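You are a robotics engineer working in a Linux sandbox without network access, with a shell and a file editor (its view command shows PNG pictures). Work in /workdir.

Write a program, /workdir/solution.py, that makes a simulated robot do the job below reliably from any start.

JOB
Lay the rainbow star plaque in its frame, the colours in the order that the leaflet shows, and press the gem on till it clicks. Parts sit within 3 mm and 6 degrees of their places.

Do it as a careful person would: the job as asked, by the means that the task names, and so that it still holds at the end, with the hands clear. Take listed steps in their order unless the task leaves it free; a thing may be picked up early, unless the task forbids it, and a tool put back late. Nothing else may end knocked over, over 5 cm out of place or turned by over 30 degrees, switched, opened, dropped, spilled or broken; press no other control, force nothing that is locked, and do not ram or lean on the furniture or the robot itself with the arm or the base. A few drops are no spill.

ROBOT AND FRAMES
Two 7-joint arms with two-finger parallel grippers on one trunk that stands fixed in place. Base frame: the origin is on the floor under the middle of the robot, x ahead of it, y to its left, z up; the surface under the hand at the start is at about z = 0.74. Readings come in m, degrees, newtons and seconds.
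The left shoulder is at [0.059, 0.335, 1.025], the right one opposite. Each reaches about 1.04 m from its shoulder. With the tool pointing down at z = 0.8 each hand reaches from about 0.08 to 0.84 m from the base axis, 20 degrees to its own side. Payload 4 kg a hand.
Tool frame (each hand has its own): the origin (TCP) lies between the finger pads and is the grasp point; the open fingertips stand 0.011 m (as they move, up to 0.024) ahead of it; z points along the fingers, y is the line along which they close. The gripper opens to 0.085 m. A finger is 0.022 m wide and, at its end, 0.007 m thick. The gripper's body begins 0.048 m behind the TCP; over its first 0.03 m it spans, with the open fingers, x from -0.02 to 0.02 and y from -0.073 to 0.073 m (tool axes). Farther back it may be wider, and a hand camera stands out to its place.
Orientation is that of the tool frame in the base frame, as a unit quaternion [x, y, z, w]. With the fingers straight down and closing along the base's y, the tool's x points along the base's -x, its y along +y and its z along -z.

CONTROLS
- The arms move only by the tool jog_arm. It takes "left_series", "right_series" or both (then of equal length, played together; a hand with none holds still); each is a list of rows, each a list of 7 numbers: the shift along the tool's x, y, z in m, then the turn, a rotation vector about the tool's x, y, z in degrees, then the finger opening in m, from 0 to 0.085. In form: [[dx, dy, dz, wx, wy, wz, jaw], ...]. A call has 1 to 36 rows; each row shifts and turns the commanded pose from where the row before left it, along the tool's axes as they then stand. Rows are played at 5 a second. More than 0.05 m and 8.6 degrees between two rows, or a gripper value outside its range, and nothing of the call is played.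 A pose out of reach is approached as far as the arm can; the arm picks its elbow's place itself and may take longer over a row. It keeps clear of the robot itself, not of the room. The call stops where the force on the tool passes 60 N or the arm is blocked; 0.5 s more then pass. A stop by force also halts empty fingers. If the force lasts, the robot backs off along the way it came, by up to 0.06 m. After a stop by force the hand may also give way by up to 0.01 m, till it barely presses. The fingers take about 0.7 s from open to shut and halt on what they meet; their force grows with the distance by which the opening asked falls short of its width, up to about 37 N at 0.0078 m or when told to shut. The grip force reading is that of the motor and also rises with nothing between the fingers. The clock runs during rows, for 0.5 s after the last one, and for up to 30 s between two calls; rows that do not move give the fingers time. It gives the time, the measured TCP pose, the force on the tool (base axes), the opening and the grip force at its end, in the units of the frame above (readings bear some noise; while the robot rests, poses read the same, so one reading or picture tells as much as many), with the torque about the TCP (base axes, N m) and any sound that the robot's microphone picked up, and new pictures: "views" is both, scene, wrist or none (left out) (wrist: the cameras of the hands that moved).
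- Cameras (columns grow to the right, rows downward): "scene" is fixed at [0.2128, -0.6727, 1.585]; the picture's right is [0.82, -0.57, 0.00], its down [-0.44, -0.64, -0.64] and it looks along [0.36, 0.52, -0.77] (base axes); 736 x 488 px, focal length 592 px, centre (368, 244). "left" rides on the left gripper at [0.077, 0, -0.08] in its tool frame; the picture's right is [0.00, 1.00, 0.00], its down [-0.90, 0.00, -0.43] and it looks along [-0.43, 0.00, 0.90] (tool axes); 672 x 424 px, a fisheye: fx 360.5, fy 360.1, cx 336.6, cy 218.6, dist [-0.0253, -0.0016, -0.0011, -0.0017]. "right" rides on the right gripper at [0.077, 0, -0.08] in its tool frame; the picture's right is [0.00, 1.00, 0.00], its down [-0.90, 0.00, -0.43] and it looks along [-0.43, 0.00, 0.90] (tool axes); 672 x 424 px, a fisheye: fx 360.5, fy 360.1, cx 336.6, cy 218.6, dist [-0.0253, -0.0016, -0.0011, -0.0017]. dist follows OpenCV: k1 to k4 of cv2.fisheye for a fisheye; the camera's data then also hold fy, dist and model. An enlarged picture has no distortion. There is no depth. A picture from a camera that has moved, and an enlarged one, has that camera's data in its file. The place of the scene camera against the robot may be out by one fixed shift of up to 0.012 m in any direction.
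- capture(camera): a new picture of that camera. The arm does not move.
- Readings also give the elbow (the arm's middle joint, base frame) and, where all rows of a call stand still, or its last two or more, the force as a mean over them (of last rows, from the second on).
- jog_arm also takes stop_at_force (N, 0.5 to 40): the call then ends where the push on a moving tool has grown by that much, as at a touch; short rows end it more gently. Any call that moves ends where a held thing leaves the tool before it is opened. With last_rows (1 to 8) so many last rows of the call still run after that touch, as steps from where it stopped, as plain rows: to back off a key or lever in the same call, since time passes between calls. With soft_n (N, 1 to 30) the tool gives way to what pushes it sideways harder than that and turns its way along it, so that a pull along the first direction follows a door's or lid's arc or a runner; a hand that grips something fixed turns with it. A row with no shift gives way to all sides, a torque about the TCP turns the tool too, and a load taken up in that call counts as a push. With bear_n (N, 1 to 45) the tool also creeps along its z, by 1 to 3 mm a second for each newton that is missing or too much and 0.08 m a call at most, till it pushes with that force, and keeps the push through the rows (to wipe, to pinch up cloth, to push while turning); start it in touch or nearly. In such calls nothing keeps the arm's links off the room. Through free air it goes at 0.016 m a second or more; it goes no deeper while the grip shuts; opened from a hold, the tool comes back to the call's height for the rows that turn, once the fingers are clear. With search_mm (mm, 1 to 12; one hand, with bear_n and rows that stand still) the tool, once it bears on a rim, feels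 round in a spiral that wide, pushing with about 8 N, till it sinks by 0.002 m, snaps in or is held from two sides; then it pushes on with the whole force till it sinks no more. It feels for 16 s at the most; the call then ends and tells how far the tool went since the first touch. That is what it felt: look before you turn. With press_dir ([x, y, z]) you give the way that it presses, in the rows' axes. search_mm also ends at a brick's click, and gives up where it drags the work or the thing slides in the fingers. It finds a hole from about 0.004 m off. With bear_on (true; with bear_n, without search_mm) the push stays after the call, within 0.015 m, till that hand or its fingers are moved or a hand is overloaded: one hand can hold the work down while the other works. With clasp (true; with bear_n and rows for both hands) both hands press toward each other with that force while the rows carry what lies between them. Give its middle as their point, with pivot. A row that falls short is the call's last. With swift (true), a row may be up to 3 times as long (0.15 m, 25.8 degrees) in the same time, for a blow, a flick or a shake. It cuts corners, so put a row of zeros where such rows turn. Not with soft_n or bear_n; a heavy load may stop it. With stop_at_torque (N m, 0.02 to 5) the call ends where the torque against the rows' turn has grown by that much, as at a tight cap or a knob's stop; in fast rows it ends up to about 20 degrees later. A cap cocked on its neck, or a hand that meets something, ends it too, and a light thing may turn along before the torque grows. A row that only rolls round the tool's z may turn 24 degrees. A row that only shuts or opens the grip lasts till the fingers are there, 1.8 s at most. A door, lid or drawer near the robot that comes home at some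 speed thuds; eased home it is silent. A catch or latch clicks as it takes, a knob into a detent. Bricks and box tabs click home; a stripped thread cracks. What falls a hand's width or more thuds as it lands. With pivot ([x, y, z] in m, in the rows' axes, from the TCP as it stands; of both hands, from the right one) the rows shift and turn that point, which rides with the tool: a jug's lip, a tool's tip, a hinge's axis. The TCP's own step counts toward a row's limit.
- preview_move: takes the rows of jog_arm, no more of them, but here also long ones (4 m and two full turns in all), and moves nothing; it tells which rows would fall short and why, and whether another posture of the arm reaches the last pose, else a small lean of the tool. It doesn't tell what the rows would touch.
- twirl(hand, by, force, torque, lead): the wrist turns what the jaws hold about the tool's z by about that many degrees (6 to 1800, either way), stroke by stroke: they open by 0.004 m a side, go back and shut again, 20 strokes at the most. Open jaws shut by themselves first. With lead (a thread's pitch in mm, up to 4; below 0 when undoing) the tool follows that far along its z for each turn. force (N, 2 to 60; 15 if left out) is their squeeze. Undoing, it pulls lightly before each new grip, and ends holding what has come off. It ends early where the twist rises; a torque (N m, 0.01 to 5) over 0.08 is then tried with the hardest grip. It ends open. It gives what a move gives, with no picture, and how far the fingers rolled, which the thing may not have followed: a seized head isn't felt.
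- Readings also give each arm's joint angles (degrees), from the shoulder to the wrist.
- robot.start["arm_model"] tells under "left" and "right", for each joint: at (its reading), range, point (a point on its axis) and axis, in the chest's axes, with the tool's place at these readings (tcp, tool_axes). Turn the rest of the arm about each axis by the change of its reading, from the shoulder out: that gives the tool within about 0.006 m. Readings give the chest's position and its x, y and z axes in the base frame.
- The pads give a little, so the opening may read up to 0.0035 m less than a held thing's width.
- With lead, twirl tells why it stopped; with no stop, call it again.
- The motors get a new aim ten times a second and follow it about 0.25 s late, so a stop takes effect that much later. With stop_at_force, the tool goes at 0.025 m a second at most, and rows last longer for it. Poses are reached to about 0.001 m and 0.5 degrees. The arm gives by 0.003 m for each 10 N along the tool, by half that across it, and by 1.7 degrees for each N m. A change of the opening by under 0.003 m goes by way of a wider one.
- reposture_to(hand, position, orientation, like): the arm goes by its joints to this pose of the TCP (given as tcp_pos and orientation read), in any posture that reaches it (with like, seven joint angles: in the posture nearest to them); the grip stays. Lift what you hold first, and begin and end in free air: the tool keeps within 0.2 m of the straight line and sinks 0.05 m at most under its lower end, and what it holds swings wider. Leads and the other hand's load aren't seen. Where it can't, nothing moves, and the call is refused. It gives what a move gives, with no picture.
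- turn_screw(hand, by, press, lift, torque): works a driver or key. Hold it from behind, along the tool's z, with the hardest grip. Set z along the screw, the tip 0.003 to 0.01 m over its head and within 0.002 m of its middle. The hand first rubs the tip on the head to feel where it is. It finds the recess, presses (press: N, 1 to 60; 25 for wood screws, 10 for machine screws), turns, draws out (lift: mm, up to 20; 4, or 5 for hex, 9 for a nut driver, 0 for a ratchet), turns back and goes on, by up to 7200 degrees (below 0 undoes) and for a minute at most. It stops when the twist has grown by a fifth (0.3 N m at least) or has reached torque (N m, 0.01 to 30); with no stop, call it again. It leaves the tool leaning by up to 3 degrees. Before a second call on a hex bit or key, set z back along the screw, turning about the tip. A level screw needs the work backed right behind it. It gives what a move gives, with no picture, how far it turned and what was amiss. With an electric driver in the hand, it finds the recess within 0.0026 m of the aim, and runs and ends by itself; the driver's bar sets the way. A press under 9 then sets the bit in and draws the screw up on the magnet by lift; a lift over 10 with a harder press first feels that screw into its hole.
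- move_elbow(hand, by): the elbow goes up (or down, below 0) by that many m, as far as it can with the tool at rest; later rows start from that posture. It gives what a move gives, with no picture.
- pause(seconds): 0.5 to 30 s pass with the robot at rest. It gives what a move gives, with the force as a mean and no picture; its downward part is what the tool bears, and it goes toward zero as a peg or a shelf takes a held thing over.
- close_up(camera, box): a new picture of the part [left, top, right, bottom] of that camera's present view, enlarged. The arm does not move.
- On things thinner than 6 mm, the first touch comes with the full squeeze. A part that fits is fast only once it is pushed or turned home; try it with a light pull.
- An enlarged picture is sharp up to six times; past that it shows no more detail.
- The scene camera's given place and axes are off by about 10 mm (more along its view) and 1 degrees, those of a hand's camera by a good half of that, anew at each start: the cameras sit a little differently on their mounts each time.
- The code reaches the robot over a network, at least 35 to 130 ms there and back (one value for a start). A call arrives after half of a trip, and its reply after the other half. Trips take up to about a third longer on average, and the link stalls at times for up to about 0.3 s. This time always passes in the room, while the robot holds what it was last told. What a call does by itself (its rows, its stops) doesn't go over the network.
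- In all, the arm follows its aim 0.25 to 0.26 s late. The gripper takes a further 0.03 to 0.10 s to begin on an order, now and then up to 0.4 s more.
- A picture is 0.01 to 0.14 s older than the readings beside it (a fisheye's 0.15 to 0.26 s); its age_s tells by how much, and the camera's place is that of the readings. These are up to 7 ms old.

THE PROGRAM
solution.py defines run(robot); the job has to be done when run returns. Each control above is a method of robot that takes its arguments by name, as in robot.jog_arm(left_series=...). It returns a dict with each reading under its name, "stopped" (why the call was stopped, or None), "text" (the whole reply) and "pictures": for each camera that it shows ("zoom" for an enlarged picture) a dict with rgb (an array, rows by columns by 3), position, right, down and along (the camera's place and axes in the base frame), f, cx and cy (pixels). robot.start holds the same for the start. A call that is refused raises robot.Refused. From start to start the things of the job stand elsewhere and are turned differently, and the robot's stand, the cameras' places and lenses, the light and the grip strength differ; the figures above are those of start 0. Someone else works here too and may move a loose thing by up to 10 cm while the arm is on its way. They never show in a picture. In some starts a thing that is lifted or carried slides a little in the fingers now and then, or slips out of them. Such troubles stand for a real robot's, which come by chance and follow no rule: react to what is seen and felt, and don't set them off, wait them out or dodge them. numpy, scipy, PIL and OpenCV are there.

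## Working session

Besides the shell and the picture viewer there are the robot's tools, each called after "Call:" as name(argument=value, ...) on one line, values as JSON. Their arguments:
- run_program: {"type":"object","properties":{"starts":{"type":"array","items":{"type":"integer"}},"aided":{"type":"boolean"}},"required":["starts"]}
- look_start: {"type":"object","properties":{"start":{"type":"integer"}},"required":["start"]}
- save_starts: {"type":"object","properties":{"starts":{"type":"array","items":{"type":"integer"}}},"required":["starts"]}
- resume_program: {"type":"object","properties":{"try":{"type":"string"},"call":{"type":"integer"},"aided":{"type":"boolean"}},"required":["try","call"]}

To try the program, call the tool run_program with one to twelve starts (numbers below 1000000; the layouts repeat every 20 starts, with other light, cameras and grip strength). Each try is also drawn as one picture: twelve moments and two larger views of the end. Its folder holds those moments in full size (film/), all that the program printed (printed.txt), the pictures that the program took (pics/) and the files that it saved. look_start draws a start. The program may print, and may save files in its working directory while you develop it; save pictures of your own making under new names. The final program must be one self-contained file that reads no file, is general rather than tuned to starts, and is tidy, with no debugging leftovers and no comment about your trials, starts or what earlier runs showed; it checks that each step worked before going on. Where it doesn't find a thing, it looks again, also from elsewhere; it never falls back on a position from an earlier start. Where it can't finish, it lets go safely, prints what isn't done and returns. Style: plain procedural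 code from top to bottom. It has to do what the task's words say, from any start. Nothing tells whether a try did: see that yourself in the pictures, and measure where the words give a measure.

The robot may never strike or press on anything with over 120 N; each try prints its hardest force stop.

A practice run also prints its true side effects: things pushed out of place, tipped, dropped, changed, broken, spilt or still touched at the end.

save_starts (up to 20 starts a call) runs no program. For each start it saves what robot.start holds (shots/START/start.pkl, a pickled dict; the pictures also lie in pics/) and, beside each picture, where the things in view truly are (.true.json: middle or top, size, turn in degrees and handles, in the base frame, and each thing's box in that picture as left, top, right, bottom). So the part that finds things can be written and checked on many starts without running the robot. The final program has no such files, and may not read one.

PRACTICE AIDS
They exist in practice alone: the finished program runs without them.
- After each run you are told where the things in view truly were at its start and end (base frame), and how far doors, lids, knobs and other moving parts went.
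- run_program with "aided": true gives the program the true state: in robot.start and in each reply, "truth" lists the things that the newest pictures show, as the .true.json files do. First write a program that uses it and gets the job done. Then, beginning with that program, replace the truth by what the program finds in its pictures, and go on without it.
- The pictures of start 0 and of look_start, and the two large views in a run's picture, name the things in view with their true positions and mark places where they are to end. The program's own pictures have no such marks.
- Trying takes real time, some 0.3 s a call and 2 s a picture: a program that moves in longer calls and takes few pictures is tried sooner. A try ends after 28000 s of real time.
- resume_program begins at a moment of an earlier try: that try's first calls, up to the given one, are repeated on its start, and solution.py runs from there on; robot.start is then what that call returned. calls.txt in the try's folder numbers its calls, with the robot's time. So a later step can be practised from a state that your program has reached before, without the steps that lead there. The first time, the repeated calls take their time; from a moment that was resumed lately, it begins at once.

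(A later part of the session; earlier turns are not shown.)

```bash
cd /workdir && cat src/c_motion.py src/d_survey.py
```

```text
# ---------------------------------------------------------------- the hand and its room
# A pose is x, y, z of the TCP, the yaw of the hand, its tilt about the line that the fingers close along,
# and the roll of that line out of the level.

def tool_axes(pose):
    return Rotation.from_euler("ZXY", [pose[3], pose[5], -pose[4]], degrees=True).as_matrix() * [-1, 1, -1]


def moved(pose, shift):
    return pose + np.r_[shift, 0, 0, 0]


def raised(pose, height):
    """A pose farther up, along the plane of the finger pads."""
    roll = np.radians(pose[5])
    return moved(pose, height * (heading(pose[3] - 90) * np.sin(roll) + [0, 0, np.cos(roll)]))


def swing_of(arm, pose):
    """How far the wrist is wound: the hand's yaw against the direction from the shoulder."""
    return SIDE[arm.hand] * (pose[3] - bearing(pose[:3] - arm.shoulder))


def with_swing(arm, position, swing, tilt=0.0, roll=0.0):
    return np.r_[position, bearing(position - arm.shoulder) + SIDE[arm.hand] * swing, tilt, roll]


def unwound(arm, pose):
    return with_swing(arm, pose[:3], swing_of(arm, pose) % 360, *pose[4:])


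def wrist_of(pose):
    return pose[:3] - WRIST_TO_TCP * tool_axes(pose)[:, 2]


def stretch(arm, pose):
    return np.linalg.norm(wrist_of(pose) - arm.shoulder)


def reachable(arm, pose, slack=0):
    return (SWING[0] - 4 * slack <= swing_of(arm, pose) <= SWING[1] + 4 * slack
            and REACH[0] <= stretch(arm, pose) <= REACH[1] + 0.008 * slack and gap(wrist_of(pose), (0, 0)) > TRUNK_ROOM)


def fingertip(width):
    """How far the fingertips stand ahead of the TCP."""
    return np.interp(width, [0, 0.026, 0.034, 0.045, 0.060, 0.085], [0.0237, 0.024, 0.0233, 0.0217, 0.0189, 0.011])


@functools.lru_cache(maxsize=None)
def hand_points(narrow, wide, slack=0.0):
    """Points on the outside of the hand, in tool axes, for all openings from narrow to wide."""
    tip, points = fingertip(narrow), []
    for x, side in itertools.product(np.linspace(-0.011 - slack, 0.011 + slack, 9), (-1, 1)):
        points += [[x, side * y, tip] for y in np.linspace(narrow / 2, wide / 2 + 0.007, 4)]
        points += [[x, side * narrow / 2, tip - 0.012], [x, side * (wide / 2 + 0.015), tip - 0.015]]
        points += [[1.7 * x, side * (wide / 2 + 0.031), z] for z in (-0.02, -0.05, -0.075)]
    for angle in range(0, 360, 15):
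        points += [heading(angle) * 0.047 + [0, 0, z] for z in np.arange(-0.06, -0.31, -0.03)]
    for angle, rise in itertools.product(range(0, 360, 30), range(-60, 90, 30)):
        points.append(turn("z", angle) @ turn("y", rise) @ [0.032, 0, 0] + [0.085, 0, -0.095])
    return np.array(points)


def clearance(heights, points, pose):
    """How far the lowest of the hand's points stays above what stands under it."""
    world = points @ tool_axes(pose).T + pose[:3]
    cells = np.round((world[:, :2] - MAP_ORIGIN) / MAP_STEP).astype(int).clip(0, np.array(heights.shape) - 1)
    return (world[:, 2] - heights[cells[:, 0], cells[:, 1]]).min()


def stamp(heights, corners, margin):
    """Raise the height map over a convex body and a margin round it."""
    corners = corners.reshape(-1, 3)
    grown = (corners[:, None, :2] + polygon(margin, 8)).reshape(-1, 2) - MAP_ORIGIN
    low = np.floor(grown.min(0) / MAP_STEP).astype(int).clip(0)
    high = np.ceil(grown.max(0) / MAP_STEP).astype(int).clip(0) + 1
    patch = heights[low[0]:high[0], low[1]:high[1]]
    if patch.size:
        covered = fill(np.zeros(patch.shape, np.uint8), grown - low * MAP_STEP, MAP_STEP) > 0
        patch[covered] = np.maximum(patch[covered], corners[:, 2].max())


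def known_bodies(job, without=None):
    """Kind and corners of each part whose place is known, on the table or in the frame."""
    places = [(part.kind, part.place) for part in job.parts if part is not without]
    places += [(slot.kind, within(job.frame, slot.actual)) for slot in job.slots if slot.actual is not None]
    return [(kind, placed(shape_of(kind), place)) for kind, place in places]


def height_map(job, without=None):
    """The heights of all that is known to stand on the table, but for one part."""
    heights = job.scenery.copy()
    for _, corners in known_bodies(job, without):
        stamp(heights, corners, 0.003 if corners[..., 2].min() < TABLE + 0.005 else 0.001)
    stamp(heights, placed(shape_of("frame"), job.frame), 0.001)
    stamp(heights, np.r_[job.frame[:2], PIN_TOP], 0.004)
    return heights


# ---------------------------------------------------------------- moving

def measured(arm):
    reading = arm.reading
    return (np.array(reading[arm.hand + "_tcp_pos"]),
            Rotation.from_quat(reading[arm.hand + "_orientation"]).as_matrix())


def opening(arm):
    return arm.reading[arm.hand + "_gripper_width"]


def path(arm, goals, pace=0.04):
    """Poses, one for each row, that take the hand through the goals; fast legs are eased in and out."""
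    poses = []
    for start, end in zip([arm.pose, *goals], goals):
        first, last = (np.r_[pose[:3], swing_of(arm, pose), pose[4:]] for pose in (start, end))
        change = last - first
        turning = np.linalg.norm(change[3:]) + abs(end[3] - start[3] - SIDE[arm.hand] * change[3])
        length = max(np.linalg.norm(change[:3]) / pace, turning / 7.5)
        rows = np.arange(np.ceil(length) + (3 if pace > 0.01 and length > 0.2 else 1))
        steps = np.minimum(rows + 1.5, rows[::-1] + 0.4).clip(0, 2.5) if pace > 0.01 else np.ones(len(rows))
        poses += [with_swing(arm, row[:3], *row[3:]) for row in first + np.outer(steps.cumsum() / steps.sum(), change)]
    return poses


def resume_from_reading(arm):
    position, axes = arm.aim = measured(arm)
    yaw, roll, pitch = Rotation.from_matrix(axes * [-1, 1, -1]).as_euler("ZXY", degrees=True)
    arm.pose = np.r_[position, arm.pose[3] + wrap(yaw - arm.pose[3]), -pitch, roll]


def series(arm, poses):
    """The argument of jog_arm that takes the hand through poses."""
    rows, (position, axes) = [], arm.aim
    for pose in poses:
        step = Rotation.from_matrix(axes.T @ tool_axes(pose)).as_rotvec(degrees=True)
        rows.append([float(v) for v in (*(pose[:3] - position) @ axes, *step, arm.jaw)])
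        position, axes = pose[:3], tool_axes(pose)
    return {arm.hand + "_series": rows}


def can_follow(job, arm, *goals):
    """Ask the robot whether the arm, in its present posture, can take the hand through the goals."""
    poses = path(arm, goals)
    _D.calls += 1  #D
    return "fall short" not in job.robot.preview_move(**series(arm, poses[::-3][::-1]))["text"]


def play(job, arm, poses, jaw=None, look=False, **options):
    """Send the hand through poses. Returns why it was stopped, or None; a picture goes to arm.view."""
    arm.jaw = arm.jaw if jaw is None else jaw
    for first in range(0, len(poses), 36):
        batch, last = poses[first:first + 36], first + 36 >= len(poses)
        position, axes = batch[-1][:3], tool_axes(batch[-1])
        views = "wrist" if look and last else "none"
        arm.reading = job.robot.jog_arm(**series(arm, batch), views=views, **options)
        arm.view = make_view(arm, arm.reading["pictures"][arm.hand]) if views == "wrist" else None
        job.clicked |= bool(re.search("heard.*(snap|click)", arm.reading["text"]))
        stopped = arm.reading["stopped"] or ("out of reach" if "out of reach" in arm.reading["text"] else None)
        reached, turned = measured(arm)
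        drift = Rotation.from_matrix(turned @ axes.T).as_rotvec()
        log_move(job, arm, batch[-1], reached - position, drift, options)  #D
        if stopped:
            if "left the tool" in stopped:
                arm.load = None
            arm.pose = min(batch, key=lambda pose: np.linalg.norm(pose[:3] - reached)
                           + 0.1 * np.linalg.norm(tool_axes(pose) - turned))
            if "row's line" in stopped:
                arm.pose = np.r_[arm.pose[:2], reached[2], arm.pose[3:]]
                arm.aim = (arm.pose[:3], tool_axes(arm.pose))
            else:
                resume_from_reading(arm)
            return stopped
        # The rows are relative, so their sum is slowly drawn toward the readings; large errors count at once.
        trust, error = 0.1 if last and not options else 0.0, reached - position
        arm.aim = (position + trust * error * np.where(abs(error) > 0.0016, 6, [1, 1, 3]),
                   Rotation.from_rotvec(trust * drift).as_matrix() @ axes)
        arm.pose = batch[-1]
    return None


def move(job, arm, *goals, jaw=None, look=False, pace=0.04):
    trouble = play(job, arm, path(arm, goals, pace) + [goals[-1]] * (2 if look else 1), jaw, look)
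    if trouble == "out of reach":
        job.balked.append((arm, goals[-1]))
    if trouble:
        raise Mishap(f"the {arm.hand} hand didn't get there: {trouble}")


def set_jaw(job, arm, jaw):
    play(job, arm, [arm.pose] * 2, min(jaw, 0.085))


def feel(job, arm, *goals, pace=0.0015):
    """Go slowly down through the goals till the hand touches. Returns how far it stayed above the last one."""
    stopped = play(job, arm, path(arm, goals, pace), stop_at_force=3.0)
    return measured(arm)[0][2] - goals[-1][2] if stopped else 0.0


def travel(job, arm, goal, jaw=None, look=False):
    """Go to a pose through free air, drawing back to turn the hand if there is no room on the way."""
    if job.busy is not arm:
        park(job)
    job.busy = arm
    heights, width = height_map(job), arm.load.width if arm.load else arm.jaw if jaw is None else jaw
    points = hand_points(width, width)
    if arm.load:
        points = np.r_[points, held_corners(arm.load).reshape(-1, 3)]
    routes = [[goal]]
    for radius, rise in ((0.56, 0.0), (0.46, 0.0), (0.46, 0.15)):
        route = []
        for pose in (arm.pose, goal):
            out = (pose[:3] - arm.shoulder) * [1, 1, 0]
            spot = pose[:3] - out * max(0.0, 1 - radius / np.linalg.norm(out)) + [0, 0, rise]
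            route.append(with_swing(arm, spot, swing_of(arm, pose), *pose[4:] * bool(arm.load)))
        routes.append(route + [goal])

    def room(route):
        return min(0.002, *(min(clearance(heights, points, pose), REACH[1] + 0.008 - stretch(arm, pose))
                            for pose in path(arm, route)))

    route = next((route for route in routes if room(route) >= 0.002), None) or max(routes, key=room)
    note("travel", arm.hand, len(route), round(room(route), 4))  #D
    move(job, arm, *route, jaw=jaw, look=look)


def rest_pose(arm):
    return with_swing(arm, np.array([0.38, 0.38 * SIDE[arm.hand], 1.05]), 20)


def straighten(job, arm):
    """Bring an arm to rest with its elbow out and its wrist unwound."""
    pose = rest_pose(arm)
    arm.reading = job.robot.reposture_to(hand=arm.hand, position=pose[:3].tolist(), like=POSTURE,
                                         orientation=Rotation.from_matrix(tool_axes(pose)).as_quat().tolist())
    arm.pose, arm.aim = pose, (pose[:3], tool_axes(pose))
    _D.calls += 1; note("straighten", arm.reading[arm.hand + "_joint angles"], (measured(arm)[0] - pose[:3]) * 1000)  #D


def park(job):
    """Take the working arm out of the way, and undo what its posture has drifted."""
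    if job.busy:
        with contextlib.suppress(Mishap):
            travel(job, job.busy, rest_pose(job.busy))
        straighten(job, job.busy)
        job.busy = None


# ---------------------------------------------------------------- surveying

def survey_pose(arm, x, y, tilt):
    pose = np.array([x, y * SIDE[arm.hand], 1.11, 0, 0, 0])
    return with_swing(arm, pose[:3], max(swing_of(arm, pose), 5.0), tilt)


def survey(job, spots):
    views = []
    for arm, spot in itertools.product(job.arms, spots):
        travel(job, arm, survey_pose(arm, *spot), jaw=0.0, look=True)
        views.append(arm.view)
    return views


def locate_frame(job, views):
    """Take the frame's place from the views, keeping count of which of its sides is which."""
    for view in views:
        place = find_frame(view)
        if place is not None and not any(behind(leaflet, place) for leaflet in job.leaflets):
            job.frame = np.r_[place[:2], TABLE, job.frame[3] + wrap(place[3] - job.frame[3], 60)]
            return True
    return False


def seek_frame(job):
    for spot in SURVEY_SPOTS[::-1] + SEARCH_SPOTS:
        for arm in sorted(job.arms, key=lambda arm: arm is not job.busy):
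            travel(job, arm, survey_pose(arm, *spot), jaw=0.0, look=True)
            if locate_frame(job, [arm.view]):
                return
    raise Mishap("the frame is nowhere to be seen")


def note_parts(job, found):
    """Let newly seen parts replace what was known of them; the best sighting of each counts."""
    for part in sorted(found, key=lambda part: part.score):
        job.parts = [old for old in job.parts
                     if gap(old.place, part.place) > 0.022 and (old.kind != part.kind or old.kind == "white")] + [part]


def forget(job, part):
    job.parts = [other for other in job.parts if other is not part]


def map_scenery(job, views):
    """Note the leaflets, the parts, the bare table and whatever else stands about."""
    job.leaflets = [leaflet for view in views for leaflet in find_leaflets(view, job.frame)]
    job.parts = []
    note_parts(job, [part for view in views for part in find_parts(view, job.frame, job.leaflets)])
    masks = [plan_view(view, TABLE + 0.008)[1] for view in views]
    clutter = np.all([mask["strong"] | mask["dark"] for mask in masks], 0).astype(np.uint8)
    bare = np.any([mask["grey"] for mask in masks], 0).astype(np.uint8)
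    for kind, place in [("frame", job.frame)] + [(part.kind, part.place) for part in job.parts]:
        outline = (placed(shape_of(kind)[-1], place)[:, None, :2] + polygon(0.02, 8)).reshape(-1, 2) - MAP_ORIGIN
        fill(clutter, outline, PLAN_STEP, 0)
        fill(bare, outline, PLAN_STEP, 1)
    clutter = cv2.dilate(cv2.morphologyEx(clutter, cv2.MORPH_OPEN, disc(2)), disc(2))
    grid = map_grid(MAP_STEP, TABLE)
    job.bare, clutter = (cv2.resize(layer, grid.shape[1::-1], interpolation=cv2.INTER_NEAREST)
                         for layer in (bare, clutter))
    job.scenery = TABLE + 0.03 * clutter
    for leaflet in job.leaflets:
        along, away, width = leaflet_axes(leaflet)
        across, depth = (grid - leaflet[0]) @ along, (grid - leaflet[0]) @ away + 0.006
        rise = np.clip(depth / np.tan(np.radians(LEAFLET_LEAN)), 0, LEAFLET_HEIGHT)
        under = (abs(across - width / 2) < width / 2 + 0.008) & (depth < LEAFLET_DEPTH)
        job.scenery = np.maximum(job.scenery, TABLE + rise * under)


def lay_out_slots(job, views):
    """Read the leaflet and list the places to fill, in the order of its steps."""
    readings = [read_colours(view, leaflet) for view in views for leaflet in find_leaflets(view, job.frame)]
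    evenness, colours = max(readings, default=(0, None))
    if evenness < 0.65:
        return False
    corners = [("white", WHITE_RADIUS, FLOOR, 30 - 60 * k, 90) for k in range(6)]
    star = [(colour, STAR_RADIUS, FLOOR, -60 * k, 0) for k, colour in enumerate(colours)]
    job.slots = [SimpleNamespace(kind=kind, angle=angle, actual=None, tries=0,
                                 place=np.r_[heading(angle)[:2] * radius, z - TABLE, angle + twist])
                 for kind, radius, z, angle, twist in corners + star + [("pink", 0, FLOOR + HEIGHT["red"], 0, 0)]]
    note("colours", evenness, colours)  #D
    return True


def viewpoint(job, arm, target, swing, tilt):
    """A free pose from which the hand camera looks at the target, as near that swing and tilt as may be."""
    heights, points = height_map(job), hand_points(0.085, 0.085)
    inward = -heading(bearing(target - arm.shoulder))
    choices = itertools.product((0, 0.025, 0.05, 0.075), range(-24, 25, 6))
    for back, lean in sorted(choices, key=lambda choice: choice[0] / 0.003 + abs(choice[1] - tilt)):
        pose = with_swing(arm, target, swing, lean)
        pose[:3] += back * inward - tool_axes(pose) @ (arm.camera_place + arm.camera_axes @ [0, -0.02, 0.22])
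        if reachable(arm, pose) and strain(job, arm, pose) < 3 and clearance(heights, points, pose) > 0.02:
            return pose
    return None


def look_at(job, arm, target, angles):
    """Views of a target from those of the given swings and tilts that can be had."""
    views = []
    for swing, tilt in angles:
        pose = viewpoint(job, arm, target, swing, tilt)
        if pose is not None:
            travel(job, arm, pose, jaw=0.085, look=True)
            views.append(arm.view)
    return views


def fit_mount(job, arm, sightings):
    """Fit the camera's mounting and the frame's place to several views of it. True if they all agree."""
    shape = shape_of("frame")
    middle = np.median([place[:2] for _, place in sightings], 0)
    angle = job.frame[3] + wrap(sightings[0][1][3] - job.frame[3], 60)
    edges = [find_edges(view, placed(shape, np.r_[place[:3], angle + wrap(place[3] - angle, 60)]), 0.0015)
             for view, place in sightings]

    def errors(numbers):
        arm.mount = numbers[3:] / 1000
        corners = placed(shape, np.r_[numbers[:2] / 1000, TABLE, numbers[2]])
        return np.concatenate([misfit(seen, corners) for seen in edges] + [numbers[3:] / 30])

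    numbers = np.r_[middle * 1000, angle, arm.mount * 1000]
    for tolerance in (3.0, 0.8, 0.4, 0.4):
        numbers = least_squares(errors, numbers, loss="cauchy", f_scale=tolerance).x
        arm.mount, frame = numbers[3:] / 1000, np.r_[numbers[:2] / 1000, TABLE, numbers[2]]
        if tolerance < 1:
            edges = [find_edges(view, placed(shape, frame), 0.0015) for view, _ in sightings]
    shares = [(abs(misfit(seen, placed(shape, frame))) < 0.5).sum() / seen.sought for seen in edges]
    note("calibrate", arm.hand, numbers, np.array(shares))  #D
    if sum(share > 0.7 for share in shares) < 4:
        arm.mount = np.zeros(6)
        return False
    job.frame = frame
    return True


def calibrate(job, arm):
    """Find how the hand camera really sits, from views of the frame all round."""
    for extra in (0, 20, 40):
        angles = np.array([(20, 22), (40, 0), (100, 0), (180, -12), (250, 0)]) + [extra, 0]
        sightings = [(view, find_frame(view)) for view in look_at(job, arm, np.r_[job.frame[:2], RIM], angles)]
        sightings = [(view, place) for view, place in sightings if place is not None]
        if len(sightings) >= 4 and fit_mount(job, arm, sightings):
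            return
        seek_frame(job)
    raise Mishap(f"the {arm.hand} hand's camera can't be calibrated")


def get_bearings(job):
    """Survey the table, calibrate the hand cameras and read the leaflet."""
    for arm in job.arms:
        if arm.pose is None:
            straighten(job, arm)
    views = survey(job, SURVEY_SPOTS)
    for view in views[::len(SURVEY_SPOTS)]:
        balance_white(view)
    if not locate_frame(job, views[::-1]):
        seek_frame(job)
    map_scenery(job, views)
    for arm in job.arms[::-1]:
        calibrate(job, arm)
    map_scenery(job, views)
    if not (lay_out_slots(job, views) or any(lay_out_slots(job, survey(job, [spot])) for spot in SEARCH_SPOTS)):
        raise Mishap("the leaflet can't be read")
    dump(job)  #D


def track_frame(job, view):
    """Bring the frame's place up to date from a near view. False if it isn't in the picture."""
    place, share = fit_flat(view, "frame", job.frame, (0.004, 0.002, 0.001, 0.001))
    note("frame", (place - job.frame)[[0, 1, 3]] * [1000, 1000, 1], round(share, 2))  #D
    if share < 0.3:
        return locate_frame(job, [view])
    job.frame = place
    return True
```

```bash
cd /workdir && cat src/e_plan.py src/f_handle.py
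```

```text
# ---------------------------------------------------------------- planning a grasp

def grip_pose(arm, grip, place, flip):
    """The pose in which the hand holds, with this grip, a part that is at this place."""
    pose = np.array([0, 0, 0, place[3] + grip.angle + flip, grip.tilt, 0], float)
    tip = place[:3] + heading(pose[3]) * grip.shift + [0, 0, grip.height]
    pose[:3] = tip - fingertip(grip.width) * tool_axes(pose)[:, 2]
    return unwound(arm, pose)


def list_grips(kind):
    """Ways to hold a flat-lying part that are exact enough for the frame: across the gem, on a tile's flat sides."""
    gem = kind == "pink"
    shifts = [0] if gem else np.arange(-3, 4) * 0.002
    for angle, tilt, shift in itertools.product(range(0, 180, 30) if gem else (30, -30), range(-24, 25, 4), shifts):
        sag = 0.011 * np.sin(np.radians(abs(tilt)))
        yield SimpleNamespace(angle=angle, tilt=tilt, width=GEM_WIDTH if gem else TILE_WIDTH,
                              height=sag + (0.0018 if gem else HEIGHT[kind] - 0.0078 - sag / 3),
                              shift=0 if gem else shift + np.sign(tilt) * sag,
                              cost=(abs(tilt) / 12) ** 1.5 + abs(shift) / 0.008)


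def strain(job, arm, pose):
    """The cost of a pose near the end of the arm's reach, or like one that the arm has balked at."""
    balks = sum(arm is other and gap(pose, failed) < 0.04 and abs(pose[3] - failed[3]) < 20
                for other, failed in job.balked)
    return max(0.0, stretch(arm, pose) - REACH[1] + 0.025) / 0.02 + 3 * balks


def can_hover(arm, pose):
    return reachable(arm, pose) and reachable(arm, raised(pose, HOVER))


def plan_move(job, part, slot):
    """The cheapest arm and grip that take a part straight into its slot, or None."""
    heights, goal, plans = height_map(job, without=part), within(job.frame, slot.place), []
    for arm, grip, flip in itertools.product(job.arms, list_grips(part.kind), (0, 180)):
        pick, points = grip_pose(arm, grip, part.place, flip), hand_points(grip.width, grip.width + PICK_GAP + 0.004)
        if not can_hover(arm, pick) or clearance(heights, points, pick) < 0.001:
            continue
        for put in (grip_pose(arm, grip, goal, 0), grip_pose(arm, grip, goal, 180)):
            drop = 0.0012 - clearance(heights, hand_points(grip.width, grip.width + LET_GO_GAP, 0.002), put)
            if can_hover(arm, put) and drop <= MOST_DROP.get(part.kind, 0.0105):
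                winding = abs(np.diff([swing_of(arm, pose) for pose in (arm.pose, pick, put)])).sum()
                cost = (grip.cost + strain(job, arm, pick) + strain(job, arm, put) + (arm is not job.busy) * 0.4
                        + max(0.0, drop - 0.002) / 0.005 + winding / 400)
                plans.append(SimpleNamespace(arm=arm, width=grip.width, pick=pick, put=put, cost=cost))
    return min(plans, key=lambda plan: plan.cost, default=None)


def closing_lines(kind):
    """Directions, in a part's own axes, along which the fingers can close on it, with its width and a cost."""
    lines = [(np.array([0, 0, 1.0]), HEIGHT[kind], 1.0)]
    if kind == "pink":
        return lines + [(heading(angle), GEM_WIDTH, 0.0) for angle in range(0, 180, 15)]
    return lines + [(heading(60), TILE_WIDTH, 0.0), (heading(120), TILE_WIDTH, 0.0),
                    (heading(0), 2 * TILE[0, 0], 1.5), (heading(90), 2 * TILE[2, 1], 1.5)]


def plan_lift(job, kind, middle, axes, without=None):
    """The cheapest grasp that lifts a part, however it lies, so that it can be set down flat. None if there is none."""
    heights, plans = height_map(job, without), []
    core = solid(*[(polygon(0.003, 4), z) for z in np.linspace(-0.5, 0.5, 15) * HEIGHT[kind]]).reshape(-1, 3) @ axes.T
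    upwards = np.array([tool_axes([0, 0, 0, 0, *lean])[2] for lean in LEANS])
    for (line, width, price), side, tilt in itertools.product(closing_lines(kind), (1, -1), range(-42, 43, 6)):
        across = axes @ line * side
        roll = np.degrees(np.arcsin(across[2].clip(-1, 1)))
        if abs(roll) > 35:
            continue
        pose = np.r_[middle, bearing(across) - 90, tilt, roll]
        tool = tool_axes(pose)
        left_over = slant(kind, upwards @ (axes[:, 2] @ tool)).min()
        x, _, z = (core @ tool).T
        for shift, depth in itertools.product(np.arange(-4, 5) * 0.003, np.arange(-4, 6) * 0.002):
            bite = ((abs(x - shift) < 0.011) & (z < depth)).mean() * HEIGHT[kind]
            if bite > 0.0045:
                cost = (price + (abs(tilt) / 20) ** 1.5 + (roll / 20) ** 2 + left_over / 8 + abs(shift) / 0.006
                        + abs(bite - 0.009) / 0.003)
                plans.append((cost, width, moved(pose, tool @ [shift, 0, depth - fingertip(width)])))
    best = None
    for (cost, width, pose), arm in itertools.product(sorted(plans, key=lambda plan: plan[0]), job.arms):
        if best and cost > best.cost:
            break
        pick, points = unwound(arm, pose), hand_points(width, width + PICK_GAP + 0.002)
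        if can_hover(arm, pick) and all(clearance(heights, points, raised(pick, up)) > 0.001 for up in (0, 0.01, 0.03)):
            cost += strain(job, arm, pick) + (arm is not job.busy) * 0.4
            if best is None or cost < best.cost:
                best = SimpleNamespace(arm=arm, width=width, pick=pick, put=None, cost=cost)
    return best


# ---------------------------------------------------------------- handling
# A load is the held part: its kind, its width between the fingers, and its middle and axes in the tool's axes.

def held_corners(load, slip=np.zeros(6)):
    """Corners of the held part in tool axes, after a slip: a shift and a turn in degrees about its middle."""
    axes = Rotation.from_rotvec(slip[3:], degrees=True).as_matrix() @ load.axes
    return posed(load.kind, load.middle + slip[:3], axes)


def pose_for(arm, place, yaw):
    """The pose, near this yaw, that sets the held part flat at a place."""
    load = arm.load
    tilt = np.degrees(np.arctan2(-load.axes[0, 2], -load.axes[2, 2]))
    twist = bearing(tool_axes([0, 0, 0, 0, tilt, 0]) @ load.axes[:, 0])
    pose = np.array([0, 0, 0, yaw + wrap(place[3] - twist - yaw, 30 if load.kind == "pink" else 180), tilt, 0])
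    return moved(pose, place[:3] - tool_axes(pose) @ held_corners(load)[-1].mean(0))


def check_load(arm):
    if arm.load is None or opening(arm) < 0.008:
        arm.load = None
        raise Mishap("the part left the fingers")


def hoist(job, arm):
    """Lift the held part to where it clears the frame and the other parts."""
    lowest = (held_corners(arm.load) @ tool_axes(arm.pose)[2]).min() + arm.pose[2]
    move(job, arm, raised(arm.pose, max(CARRY - lowest, 0.015) / np.cos(np.radians(arm.pose[5]))))
    check_load(arm)


def grasp(job, plan, kind, middle, axes):
    """Come down on a part from above its planned pose, grip it and lift it."""
    arm, pick = plan.arm, plan.pick
    tips = hand_points(plan.width, plan.width) @ tool_axes(pick)[2] + pick[2]
    above = posed(kind, middle, axes)[..., 2].max() + 0.006 - tips.min()
    move(job, arm, raised(pick, max(above, 0.04)), raised(pick, above), jaw=plan.width + PICK_GAP)
    if feel(job, arm, pick, pace=0.002) > 0.003:
        raise Mishap("the fingers landed on something")
    set_jaw(job, arm, 0.0)
    note("gripped", opening(arm), arm.reading[arm.hand + "_gripper_force"])  #D
    if abs(opening(arm) - plan.width) > (0.006 if plan.put is None else 0.002):
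        raise Mishap("the fingers didn't close on the part")
    tcp, tool = measured(arm)
    squared = tool_axes(np.r_[pick[:4], np.degrees(np.arctan2(-tool[2, 0], -tool[2, 2])), pick[5]])
    arm.load = SimpleNamespace(kind=kind, width=plan.width, middle=(middle - tcp) @ tool * [1, 0, 1],
                               axes=squared.T @ axes)
    job.parts = [part for part in job.parts if part.kind != kind or gap(part.place, middle) > 0.02]
    hoist(job, arm)


def middle_and_axes(part):
    return part.place[:3] + [0, 0, HEIGHT[part.kind] / 2], turn("z", part.place[3])


def pick_up(job, part, slot):
    """Look at a flat-lying part from close by, grip it and lift it. Returns the plan that was used."""
    seen_by = None
    for _ in range(4):
        plan = plan_move(job, part, slot) or plan_lift(job, part.kind, *middle_and_axes(part), without=part)
        if plan is None:
            forget(job, part)
            raise Mishap(f"the {part.kind} part is out of reach")
        arm = plan.arm
        note("plan", part.kind, part.place, arm.hand, plan.width, plan.pick, plan.put, round(plan.cost, 2))  #D
        if arm is seen_by and gap(plan.pick, arm.pose) < 0.03 and abs(plan.pick[3:] - arm.pose[3:]).max() < 25:
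            grasp(job, plan, part.kind, *middle_and_axes(part))
            return plan
        travel(job, arm, raised(plan.pick, HOVER), jaw=plan.width + PICK_GAP, look=True)
        found, seen_by = find_parts(arm.view, job.frame, job.leaflets), arm
        forget(job, part)
        note_parts(job, found)
        same = [other for other in found if other.kind == part.kind and gap(other.place, part.place) < 0.13]
        if not same:
            raise Mishap(f"the {part.kind} part isn't where it was")
        part = min(same, key=lambda other: gap(other.place, part.place))
        note("seen", part.kind, part.place, part.q)  #D
    raise Mishap(f"the {part.kind} part doesn't stay put")


def let_go(job, arm, push=None):
    """Open, push the part home with one finger if asked, rise and take a picture."""
    set_jaw(job, arm, opening(arm) + LET_GO_GAP)
    arm.load = None
    if push is not None:
        pose = raised(arm.pose, 0.0015)
        move(job, arm, moved(pose, push), moved(pose, 0.7 * push), pace=0.0015)
    move(job, arm, raised(arm.pose, 0.025))
    move(job, arm, raised(arm.pose, HOVER - 0.025), jaw=0.085, look=True)


def plan_rest(job, arm):
    """A pose that sets the held part down, as flat as may be, on bare table where both hands can reach it."""
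    load, heights = arm.load, height_map(job)
    points = hand_points(load.width, load.width + LET_GO_GAP)
    free = cv2.distanceTransform(((heights < TABLE + 0.001) & (job.bare > 0)).astype(np.uint8), cv2.DIST_L2, 3)
    spots = map_grid(0.02, TABLE).reshape(-1, 3)
    crowding = np.maximum(0, 0.065 - free[::20, ::20].ravel() * MAP_STEP)
    spots = spots[np.argsort(np.hypot(spots[:, 0] - 0.5, spots[:, 1] - job.frame[1] / 2) + 10 * crowding)[:40]]
    leans = sorted(LEANS, key=lambda lean: slant(load.kind, tool_axes([0, 0, 0, 0, *lean])[2] @ load.axes[:, 2])
                   + 0.1 * np.hypot(*lean))
    swings = sorted(range(20, 330, 30), key=lambda swing: abs(swing - swing_of(arm, arm.pose)))
    for lean, swing in itertools.product(leans, swings):
        for spot in spots:
            pose = with_swing(arm, spot, swing, *lean)
            corners = held_corners(load).reshape(-1, 3) @ tool_axes(pose).T
            pose = moved(pose, -np.r_[corners[:, :2].mean(0), corners[:, 2].min()])
            if can_hover(arm, pose) and strain(job, arm, pose) < 1 and clearance(heights, points, pose) > -0.003:
                if can_follow(job, arm, raised(pose, HOVER), pose):
                    return pose
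                break
    raise Mishap("there is no room to set the part down")


def put_aside(job, arm):
    """Set the held part down on the table, see where it lies, and take the hand away."""
    pose = plan_rest(job, arm)
    note("aside", pose, slant(arm.load.kind, tool_axes(pose)[2] @ arm.load.axes[:, 2]))  #D
    travel(job, arm, raised(pose, HOVER))
    check_load(arm)
    move(job, arm, raised(pose, 0.018))
    feel(job, arm, raised(pose, -0.008))
    let_go(job, arm)
    note_parts(job, find_parts(arm.view, job.frame, job.leaflets))
    park(job)


def measure_load(arm):
    """Find in the newest picture how the held part sits in the fingers. False if it can't be made out."""
    view, load = arm.view, arm.load
    spread = [0.003, 0.0006, 0.0004, 0.1, 2, 0.1] if load.kind == "pink" else [0.003, 0.0006, 0.0015, 0.2, 4, 1.0]

    def fit(x, z, pitch):
        return fit_body([view], lambda slip: held_corners(load, slip) @ view.tool.T + view.tcp,
                        [x, 0, z, 0, pitch, 0], spread, (0.003, 0.0015, 0.001, 0.0006))

    slip, share = fit(0, 0, 0)
    note("load", slip * [1000, 1000, 1000, 1, 1, 1], round(share, 2))  #D
    if share < 0.75:
        starts = itertools.product((-0.006, 0, 0.006), (0, 0.004), (-20, -10, 0, 10, 20))
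        slip, share = max((fit(*start) for start in starts), key=lambda found: found[1])
        note("load again", slip * [1000, 1000, 1000, 1, 1, 1], round(share, 2))  #D
    if share > 0.5:
        load.middle = load.middle + slip[:3]
        load.axes = Rotation.from_rotvec(slip[3:], degrees=True).as_matrix() @ load.axes
    return share > 0.5


# ---------------------------------------------------------------- laying the parts

def shifted(slot, outward, sideways=0.0):
    """A place beside a slot's own, in the frame's axes."""
    return slot.place + np.r_[heading(slot.angle) * outward + heading(slot.angle + 90) * sideways, 0]


def line_up(job, arm, place, yaw):
    """Hold the part over a place in the frame, look, and return the pose that would set it there."""
    for _ in range(4):
        goal = within(job.frame, place)
        travel(job, arm, raised(pose_for(arm, goal, yaw), CARRY - goal[2]), look=True)
        check_load(arm)
        if not measure_load(arm):
            raise Mishap("the part has shifted in the fingers")
        if not track_frame(job, arm.view):
            raise Mishap("the frame isn't where it was")
        pose = pose_for(arm, within(job.frame, place), yaw)
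        if not reachable(arm, pose, slack=1):
            raise Mishap("this grip no longer suits the slot")
        if gap(pose, arm.pose) < 0.008 and max(abs(pose[3:] - arm.pose[3:])) < 6:
            return pose
    raise Mishap("the frame doesn't stay put")


def lower_tile(job, arm, slot, yaw):
    """Lower the held tile into its slot by touch. Returns how far it then hangs above the floor."""
    white = slot.kind == "white"
    points = hand_points(arm.load.width, arm.load.width + LET_GO_GAP)
    for outward, sideways in np.array(NUDGES[:2] if white else NUDGES) / 1000:
        pose = line_up(job, arm, shifted(slot, outward - (0.004 if white else 0.0002), sideways), yaw)
        drop = max(0.0018, 0.0012 - clearance(height_map(job), points, pose))
        if drop > MOST_DROP.get(slot.kind, 0.0105) + 0.002:
            raise Mishap("this grip no longer suits the slot")
        # A star tile passes the pin and its tall neighbours farther out, and moves in above the white tiles.
        wide = moved(pose, heading(job.frame[3] + slot.angle) * 0.0022)
        way = [raised(pose, 0.018)] if white else [raised(wide, 0.032), raised(wide, 0.0185), raised(pose, 0.0165)]
        move(job, arm, way[0], pace=0.008)
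        short = feel(job, arm, *way[1:], raised(pose, drop))
        note("lowered", slot.kind, np.array([outward, sideways]) * 1000, round(drop * 1000, 1), (measured(arm)[0] - pose[:3]) * 1000, bool(arm.reading["stopped"]))  #D
        check_load(arm)
        if short < min(0.0015, 0.009 - drop) or not short:
            return drop
        hoist(job, arm)
    raise Mishap(f"the {slot.kind} tile doesn't go in")


def insert_tile(job, arm, slot, yaw):
    """Set the held tile in, ease it toward the rim to leave room for the rest, and let go."""
    drop = lower_tile(job, arm, slot, yaw)
    if slot.kind == "white":
        side = np.sign(np.sin(np.radians(2 * (arm.pose[3] + 90 - job.frame[3] - slot.angle))))
        place, push = shifted(slot, -0.0006, -0.002 * side), heading(job.frame[3] + slot.angle + 30 * side) * 0.008
    else:
        place, push = shifted(slot, 0.0014), None
    move(job, arm, raised(pose_for(arm, within(job.frame, place), yaw), drop), pace=0.001)
    let_go(job, arm, push)


def press_gem(job, arm, slot, yaw):
    """Thread the gem on the pin and press till it clicks."""
    job.clicked = False
    for outward, sideways in np.array(NUDGES) / 1000:
        pose = line_up(job, arm, shifted(slot, outward, sideways), yaw)
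        move(job, arm, raised(pose, 0.012), pace=0.008)
        short = feel(job, arm, raised(pose, -0.001), pace=0.001)
        note("gem", (measured(arm)[0] - pose[:3]) * 1000, job.clicked)  #D
        check_load(arm)
        if job.clicked or short < 0.005:
            break
        hoist(job, arm)
    else:
        raise Mishap("the gem doesn't go on the pin")
    for force in (10, 18, 28):
        if not job.clicked:
            play(job, arm, [arm.pose] * 8, bear_n=force, press_dir=(-tool_axes(arm.pose)[2]).tolist())
            resume_from_reading(arm)
            note("gem", force, (measured(arm)[0] - pose[:3]) * 1000, job.clicked)  #D
    if not job.clicked:
        raise Mishap("the gem doesn't click")
    slot.actual = slot.place
    let_go(job, arm)


def seat(job, slot, place):
    """Count a slot as filled if a tile at this place, given in the base frame, sits well in it."""
    actual = relative(job.frame, place)
    stars = any(other.actual is not None for other in job.slots if other.kind != "white")
    limit = 0.0016 if slot.kind == "white" and not stars else 0.0028
    fits = (gap(actual, slot.place) < limit and abs(actual[2] - slot.place[2]) < 0.002
            and abs(wrap(actual[3] - slot.place[3], 180)) < 5)
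    if fits:
        slot.actual = actual
    return fits


def inspect(job, view, slot):
    """Check in a view whether a tile sits well in its slot, and note the slot as filled or empty."""
    guess = within(job.frame, shifted(slot, 0 if slot.kind == "white" else 0.001))
    place, share = fit_flat(view, slot.kind, guess, (0.002, 0.001, 0.0006), top_only=True)
    off = relative(job.frame, place) - slot.place  #D
    note("inspect", slot.kind, slot.angle, off[:2] @ turn("z", slot.angle)[:2, :2] * 1000, round(off[3], 2), round(share, 2))  #D
    slot.actual = None
    return share > 0.6 and seat(job, slot, place)
```

```bash
cd /workdir && cat src/g_run.py src/z_dev.py; cat dev/h.py dev/sumlog.py dev/views.py dev/t_sw.py
```

```text
# ---------------------------------------------------------------- putting things right

def bodies_of(job, kind):
    return [corners for other, corners in known_bodies(job) if other == kind]


def stray_spots(job, view, kind):
    """Where a view shows a kind's colour that no known part accounts for, the largest patch first."""
    evidence = stray_evidence(view, kind, bodies_of(job, kind), job.frame)
    blobs = sorted(blobs_in(evidence > 0, 60 if kind == "pink" else 110, 1500), key=np.sum, reverse=True)
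    spots = [np.r_[MAP_ORIGIN + np.argwhere(blob).mean(0) * PLAN_STEP, RIM] for blob in blobs]
    return [spot for spot in spots if not any(behind(leaflet, spot) for leaflet in job.leaflets)]


def nearest_arm(job, spot):
    return min(job.arms, key=lambda arm: gap(arm.shoulder, spot) - 0.05 * (arm is job.busy))


def rescue(job, kind, spot):
    """Measure a part from three sides and, unless it lies well, set it down flat. True if it was moved."""
    arm = nearest_arm(job, spot)
    angles = [(30, 12), (140, 12), (250, 12)]
    views = look_at(job, arm, spot, angles if swing_of(arm, arm.pose) < 140 else angles[::-1])
    if len(views) < 2:
        return False
    evidence = [stray_evidence(view, kind, bodies_of(job, kind), job.frame) for view in views]
    middle, axes, share = fit_stray(views, evidence, kind, spot)
    place = np.r_[middle - axes[:, 2] * HEIGHT[kind] / 2, bearing(axes[:, 0])]
    note("stray", kind, spot, middle, round(place[3]), round(slant(kind, axes[2, 2])), round(share, 2), truth_near(arm, middle))  #D
    if share < 0.5:
        return False
    if kind == "pink" and slant(kind, axes[2, 2]) < 20 and abs(place[2] - TABLE) < 0.004:
        if gap(place, job.frame) > FRAME_OUTER + 0.025:
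            note_parts(job, [SimpleNamespace(kind=kind, place=np.r_[place[:2], TABLE, 0], score=0)])
            return False
    if kind != "pink" and slant(kind, axes[2, 2]) < 5 and gap(place, job.frame) < FRAME_INNER:
        if track_frame(job, views[-1]) and any(seat(job, slot, place) for slot in job.slots if slot.kind == kind):
            return False
    plan = plan_lift(job, kind, middle, axes)
    if plan is None:
        raise Mishap(f"the fingers can't get at the stray {kind} part")
    note("lift", plan.arm.hand, plan.width, plan.pick, round(plan.cost, 2))  #D
    travel(job, plan.arm, raised(plan.pick, HOVER), jaw=plan.width + PICK_GAP)
    grasp(job, plan, kind, middle, axes)
    put_aside(job, plan.arm)
    return True


def view_frame(job):
    """A view of the frame from above, with its place and the parts round it brought up to date."""
    for _ in range(3):
        arm, before = nearest_arm(job, job.frame), job.frame
        for view in look_at(job, arm, np.r_[job.frame[:2], RIM], [(np.clip(swing_of(arm, arm.pose), 20, 100), -18)]):
            if not track_frame(job, view):
                seek_frame(job)
            elif gap(before, job.frame) < 0.004:
                note_parts(job, find_parts(view, job.frame, job.leaflets))
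                return view
    raise Mishap("the frame can't be looked over")


def take_out_stray(job, view):
    """Take one part off the frame that a view shows lying on it out of place. False if there is none."""
    strays = [(kind, spot) for kind in HEIGHT if kind == "white" or not bodies_of(job, kind)
              for spot in stray_spots(job, view, kind) if gap(spot, job.frame) < FRAME_OUTER + 0.04]
    note("tidy", strays)  #D
    return any(rescue(job, kind, spot) for kind, spot in strays)


def tidy_frame(job):
    """Look the frame over till it holds nothing but tiles that sit well."""
    for _ in range(4):
        view = view_frame(job)
        if not take_out_stray(job, view):
            seated = [inspect(job, view, slot) for slot in job.slots if slot.actual is not None]
            if all(seated) or not take_out_stray(job, view):
                return


def choose_part(job, kind):
    """A part of this kind that lies flat on the table. If none is known, the table is searched."""
    for spots in ([], SURVEY_SPOTS, SEARCH_SPOTS, SURVEY_SPOTS):
        views = survey(job, spots)
        note_parts(job, [part for view in views for part in find_parts(view, job.frame, job.leaflets)])
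        if not any(part.kind == kind for part in job.parts):
            strays = [spot for view in views for spot in stray_spots(job, view, kind)
                      if job.bare[tuple(((spot[:2] - MAP_ORIGIN) / MAP_STEP).astype(int))]]
            for spot in sorted(strays, key=lambda spot: gap(spot, job.frame))[:4]:
                if rescue(job, kind, spot) or any(part.kind == kind for part in job.parts):
                    break
        known = [part for part in job.parts if part.kind == kind]
        if known:
            return min(known, key=lambda part: gap(part.place, job.frame) - 0.01 * part.score)
    raise Mishap(f"no {kind} part is to be seen")


def lay_flat(job, kind):
    """Make sure that the next part of a kind lies flat and free. The gem may need several turns to get upright."""
    for _ in range(5 if kind == "pink" else 1):
        part = choose_part(job, kind)
        forget(job, part)
        if not rescue(job, kind, part.place[:3] + [0, 0, HEIGHT[kind] / 2]):
            return


def free_hand(job):
    """Set down whatever the working hand holds, look at the spot, and take the hand away."""
    arm = next((arm for arm in job.arms if arm.load), job.busy)
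    if arm and arm.load:
        try:
            hoist(job, arm)
            put_aside(job, arm)
        finally:
            park(job)
    elif arm:
        set_jaw(job, arm, opening(arm) + LET_GO_GAP)
        above = raised(arm.pose, max(0, TABLE + 0.16 - arm.pose[2]))
        play(job, arm, path(arm, [above]) + [above] * 2, look=True)
        note_parts(job, find_parts(arm.view, job.frame, job.leaflets))
        park(job)


# ---------------------------------------------------------------- the job

def fill_slot(job, slot):
    """Fetch a part and lay it in its slot, or set it where it is easier to take if no grip suits both places."""
    slot.tries += 1
    if slot.tries > (1 if slot.kind == "pink" else 3):
        lay_flat(job, slot.kind)
    plan = pick_up(job, choose_part(job, slot.kind), slot)
    provoke(job, plan.arm, slot)  #D
    if plan.put is None:
        put_aside(job, plan.arm)
    elif slot.kind == "pink":
        press_gem(job, plan.arm, slot, plan.put[3])
    else:
        insert_tile(job, plan.arm, slot, plan.put[3])
        if not (track_frame(job, plan.arm.view) and inspect(job, plan.arm.view, slot)):
            raise Mishap(f"the {slot.kind} tile doesn't seem to sit well")


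def empty_slots(job):
    return [slot for slot in job.slots if slot.actual is None]


def run(robot):
    job = SimpleNamespace(robot=robot, arms=[make_arm(hand, robot.start) for hand in SIDE], busy=None,
                          frame=np.array([0, 0, TABLE, 0.0]), parts=[], slots=[], leaflets=[], balked=[],
                          clicked=False, scenery=map_grid(MAP_STEP, TABLE)[..., 2], bare=None)
    mishaps, troubled = 0, False
    troubled = restore(job)  #D
    while mishaps < MOST_MISHAPS and (empty_slots(job) or not job.slots):
        try:
            if troubled:
                free_hand(job)
            if not job.slots:
                get_bearings(job)
            elif troubled or len(empty_slots(job)) == 1:
                tidy_frame(job)
            slot, troubled = empty_slots(job)[0], False
            if slot.tries == MOST_TRIES:
                break
            keep(job)  #D
            fill_slot(job, slot)
        except (Mishap, robot.Refused) as mishap:
            note("MISHAP", mishap)  #D
            keep(job, True)  #D
            mishaps, troubled = mishaps + 1, True
    try:
        if troubled:
            free_hand(job)
        park(job)
    except (Mishap, robot.Refused) as mishap:
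        print(f"The hand couldn't be taken clear: {mishap}")
    if not job.slots:
        print("Not done: the frame or the leaflet wasn't found, and nothing was laid.")
    elif empty_slots(job):
        missing = ", ".join("gem" if slot.kind == "pink" else slot.kind + " tile" for slot in empty_slots(job))
        print(f"Not done: still missing from the frame are {missing}.")
    else:
        print("Done: all twelve tiles lie in the frame and the gem has clicked on.")


import pickle, time, os
np.set_printoptions(suppress=True, linewidth=250, precision=3)
_D = SimpleNamespace(n=0, t=0, calls=0)
def note(*a):
    with open("log.txt", "a") as f:
        print(f"[{_D.calls} {_D.t:.0f}]", *a, file=f)
def log_move(job, arm, pose, err, drift, options):
    r = arm.reading
    _D.t = r["t"]; _D.calls += 1
    extra = [(k, v) for k, v in r.items() if k.startswith("sound") or "heard" in k]
    lines = [l for l in r["text"].split("\n") if not l.startswith(("t:", "left_", "right_", "chest", "left joints", "right joints"))]
    tag = ""
    if arm.view is not None:
        _D.n += 1; tag = f"VIEW{_D.n}"
        v = arm.view
        with open(f"v{_D.n:03d}.pkl", "wb") as f:
            pickle.dump(dict(hand=arm.hand, picture=v.picture, tcp=v.tcp, tool=v.tool, mount=arm.mount, cast=arm.cast, frame=job.frame,
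                             load=None if not arm.load else dict(vars(arm.load)), truth=r.get("truth"), camera_place=arm.camera_place, camera_axes=arm.camera_axes,
                             slots=[dict(vars(s)) for s in job.slots], leaflets=job.leaflets), f)
    note("  mv", arm.hand[0], pose, np.round(err * 1000, 1), np.round(np.degrees(drift), 1), "w", r[arm.hand + "_gripper_width"], "F", r[arm.hand + "_force"], "j7", r[arm.hand + "_joint angles"][6], "ez", r[arm.hand + "_elbow"][2], options or "", tag, "|".join(lines)[:260])
def dump(job):
    note("leaflets", [l[:, :2].round(3).ravel().tolist() for l in job.leaflets])
    for p in job.parts: note("part", p.kind, p.place, np.array(p.q))
    h = height_map(job)
    cv2.imwrite("heights.png", (np.sqrt((h - TABLE).clip(0) / 0.27) * 225 + 30 * job.bare)[::-1, ::-1].astype(np.uint8))
def truth_near(arm, middle):
    t = [e for e in arm.reading.get("truth") or [] if "tile" in e["name"] or "gem" in e["name"]]
    if not t: return ""
    e = min(t, key=lambda e: np.linalg.norm(np.array(e["centre"]) - middle))
    return f"TRUE {e['name'][:4]} {e['centre']} yaw {e['yaw']} tilt {e['tilt']}"
def keep(job, troubled=False):
    arms = [dict(vars(a), view=None, lens=None, reading=None) for a in job.arms]
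    d = dict(vars(job), troubled=troubled, robot=None, arms=arms, busy=job.busy and job.busy.hand, balked=[], scenery=job.scenery.astype(np.float32))
    import zlib
    open(f"state{_D.calls:04d}.z", "wb").write(zlib.compress(pickle.dumps(d)))
def restore(job):
    if not RESUME: return False
    import zlib, base64
    d = pickle.loads(zlib.decompress(base64.b64decode(RESUME)))
    for a, old in zip(job.arms, d["arms"]):
        vars(a).update(old, reading=job.robot.start)
    vars(job).update(d, robot=job.robot, arms=job.arms, busy=next((a for a in job.arms if a.hand == d["busy"]), None))
    _D.calls = RESUME_CALL
    return d['troubled']
_make_arm = make_arm
def make_arm(hand, start):
    return _make_arm(hand, start) if not RESUME else SimpleNamespace(hand=hand)
def provoke(job, arm, slot):
    if not DROP or slot.tries > DROP.get("tries", 1) or arm.load is None or (DROP.get("kinds") and slot.kind not in DROP["kinds"]): return
    rng = np.random.default_rng([DROP["seed"], _D.calls, int(job.frame[0] * 1000)])
    if rng.random() > DROP["p"]: return
    for _ in range(200):
        xy = job.frame[:3] + heading(rng.uniform(0, 360)) * DROP["radius"] * rng.uniform() ** 0.6
        pose = with_swing(arm, np.r_[xy[:2], arm.pose[2] + rng.uniform(0, 0.02) + abs(DROP["lean"]) / 3000], np.clip(swing_of(arm, arm.pose) + rng.uniform(-60, 60), 20, 320),
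                          np.clip(arm.pose[4] + rng.uniform(-1, 0.5) * DROP["lean"], -70, 30), rng.uniform(-0.7, 0.7) * DROP["lean"])
        if reachable(arm, pose) and clearance(height_map(job), hand_points(0.06, 0.06), pose) > 0.005:
            travel(job, arm, pose)
            set_jaw(job, arm, opening(arm) + 0.025)
            arm.load = None
            raise Mishap("PROVOKED " + slot.kind)
import sys,pickle,numpy as np,cv2
sys.path.insert(0,'/workdir')
import solution as S
from types import SimpleNamespace as NS
def load(d,n):
    v=pickle.load(open(f'/workdir/{d}/v{int(n):03d}.pkl','rb'))
    arm=NS(hand=v['hand'],camera_place=v['camera_place'],camera_axes=v['camera_axes'],mount=v['mount'],cast=v['cast'],load=NS(**v['load']) if v['load'] else None)
    view=NS(arm=arm,picture=v['picture'],tcp=v['tcp'],tool=v['tool'],rgb=v['picture']['rgb'].astype(np.float32)/255)
    arm.view=view
    return view,v
def draw(view,corners_list,zoom=4,pad=25,box=None,edges=None):
    px=[S.project(view,c.reshape(-1,3)).reshape(c.shape[:-1]+(2,)) for c in corners_list]
    allp=np.vstack([p.reshape(-1,2) for p in px])
    l,t=np.maximum(allp.min(0)-pad,0).astype(int); r,b=(allp.max(0)+pad).astype(int)
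    if box: l,t,r,b=box
    im=cv2.resize(view.picture['rgb'][t:b,l:r],None,fx=zoom,fy=zoom,interpolation=cv2.INTER_CUBIC).copy()
    for p in px:
        for ring in p:
            q=((ring-[l,t]+0.5)*zoom-0.5)
            cv2.polylines(im,[np.round(q*16).astype(np.int32)],True,(0,255,0),1,cv2.LINE_AA,4)
    if edges is not None:
        for q in edges.pixels:
            cv2.circle(im,tuple(np.round(((q-[l,t]+0.5)*zoom-0.5)).astype(int)),1,(255,255,0),-1)
    return im
def mont(ims,name='m',c=3):
    H=max(i.shape[0] for i in ims);W=max(i.shape[1] for i in ims)
    ims=[np.pad(i,((0,H-i.shape[0]),(0,W-i.shape[1]),(0,0))) for i in ims]
    while len(ims)%c: ims.append(ims[0]*0)
    cv2.imwrite(f'/workdir/pics/{name}.png',np.vstack([np.hstack(ims[i:i+c]) for i in range(0,len(ims),c)])[...,::-1])
import sys,re,glob
for d in sys.argv[1:]:
    L=open(d+'/log.txt').read().split('\n'); out=[]; tidy=False
    for l in L:
        m=re.match(r'\[(\d+) (\d+)\] (.*)',l)
        if not m: continue
        t=re.sub(r'\s+',' ',m.group(3)).strip()
        if t.startswith('MISHAP'): out.append(f'\n !![{m.group(1)}] '+t[7:].replace("hand didn't get there: stopped in row",'')[:62]+';')
        elif t.startswith('lowered'):
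            w=re.findall(r'-?\d+\.?\d*',t); tidy=False; out.append(t.split()[1][:2]+('X%.0f'%float(w[-1]) if t.endswith('True') else ''))
        elif t.startswith('tidy'): tidy=True; out.append('T%d'%t.count('array'))
        elif t.startswith('inspect'):
            w=[float(x) for x in re.findall(r'-?\d+\.?\d*',t)]
            if not tidy or w[4]<.75 or (w[1]**2+w[2]**2)**.5>(1.5 if 'white' in t else 2.5): out.append(('%s%d'%(t.split()[1][:2],w[0]) if tidy else '')+f'({w[1]:.1f},{w[2]:.1f},{w[3]:.0f}°,{w[4]})')
        elif t.startswith('load again'): out.append('LOAD'+t[10:])
        elif t.startswith('stray'): out.append('STRAY '+re.sub(r'\[[^\]]*\] ','',t[6:],count=1))
        elif t.startswith('lift'): w=re.findall(r'-?\d+\.?\d*',t); out.append('lift(w%.3f t%.0f r%.0f c%s)'%(float(w[0]),float(w[5]),float(w[6]),w[7]))
        elif t.startswith('aside'): w=re.findall(r'-?\d+\.?\d*',t); out.append('aside(t%.0f r%.0f s%.0f)'%(float(w[4]),float(w[5]),float(w[6])))
        elif t.startswith('gem'): out.append(t)
        elif 'heard' in t: out.append('<'+t[t.index('heard')+7:].split('|')[0]+'>')
    print(d,L[-2][:12],' '.join(out)); print(open(d+'/printed.txt').read().strip().split('\n')[-1][:200])
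import sys,pickle,numpy as np,cv2
d=sys.argv[1]; ims=[]
for n in sys.argv[2:]:
    v=pickle.load(open(f'{d}/v{int(n):03d}.pkl','rb')); im=v['picture']['rgb'].copy(); cv2.putText(im,n,(5,20),0,.7,(255,0,0),2); ims.append(im)
c=3 if len(ims)>4 else 2
while len(ims)%c: ims.append(ims[0]*0)
cv2.imwrite('/workdir/pics/m.png',np.vstack([np.hstack(ims[i:i+c]) for i in range(0,len(ims),c)])[...,::-1])
from h import *
import re,glob
S.note=lambda *a:None
def job_of(v):
    return NS(frame=v['frame'],slots=[NS(**s) for s in v['slots']],parts=[],leaflets=v['leaflets'])
ims=[]
for d in sorted(glob.glob('/workdir/runs/013_*')):
    L=open(d+'/log.txt').read(); last=None; ns=[]
    for l in L.split('\n'):
        m=re.search(r'VIEW(\d+)',l)
        if m: last=int(m.group(1))
        if '] tidy' in l and last not in ns: ns.append(last)
    for n in ns[:16]:
        view,v=load(d[9:],n); job=job_of(v)
        sp=[s for s in S.stray_spots(job,view,'white') if S.gap(s,job.frame)<.125]
        tr=[t for t in v['truth'] if 'low' in t['name']]
        print(d[-2:],n,[(s[:2].round(3).tolist(),round(min(S.gap(s,t['centre']) for t in tr),3)) for s in sp])
```

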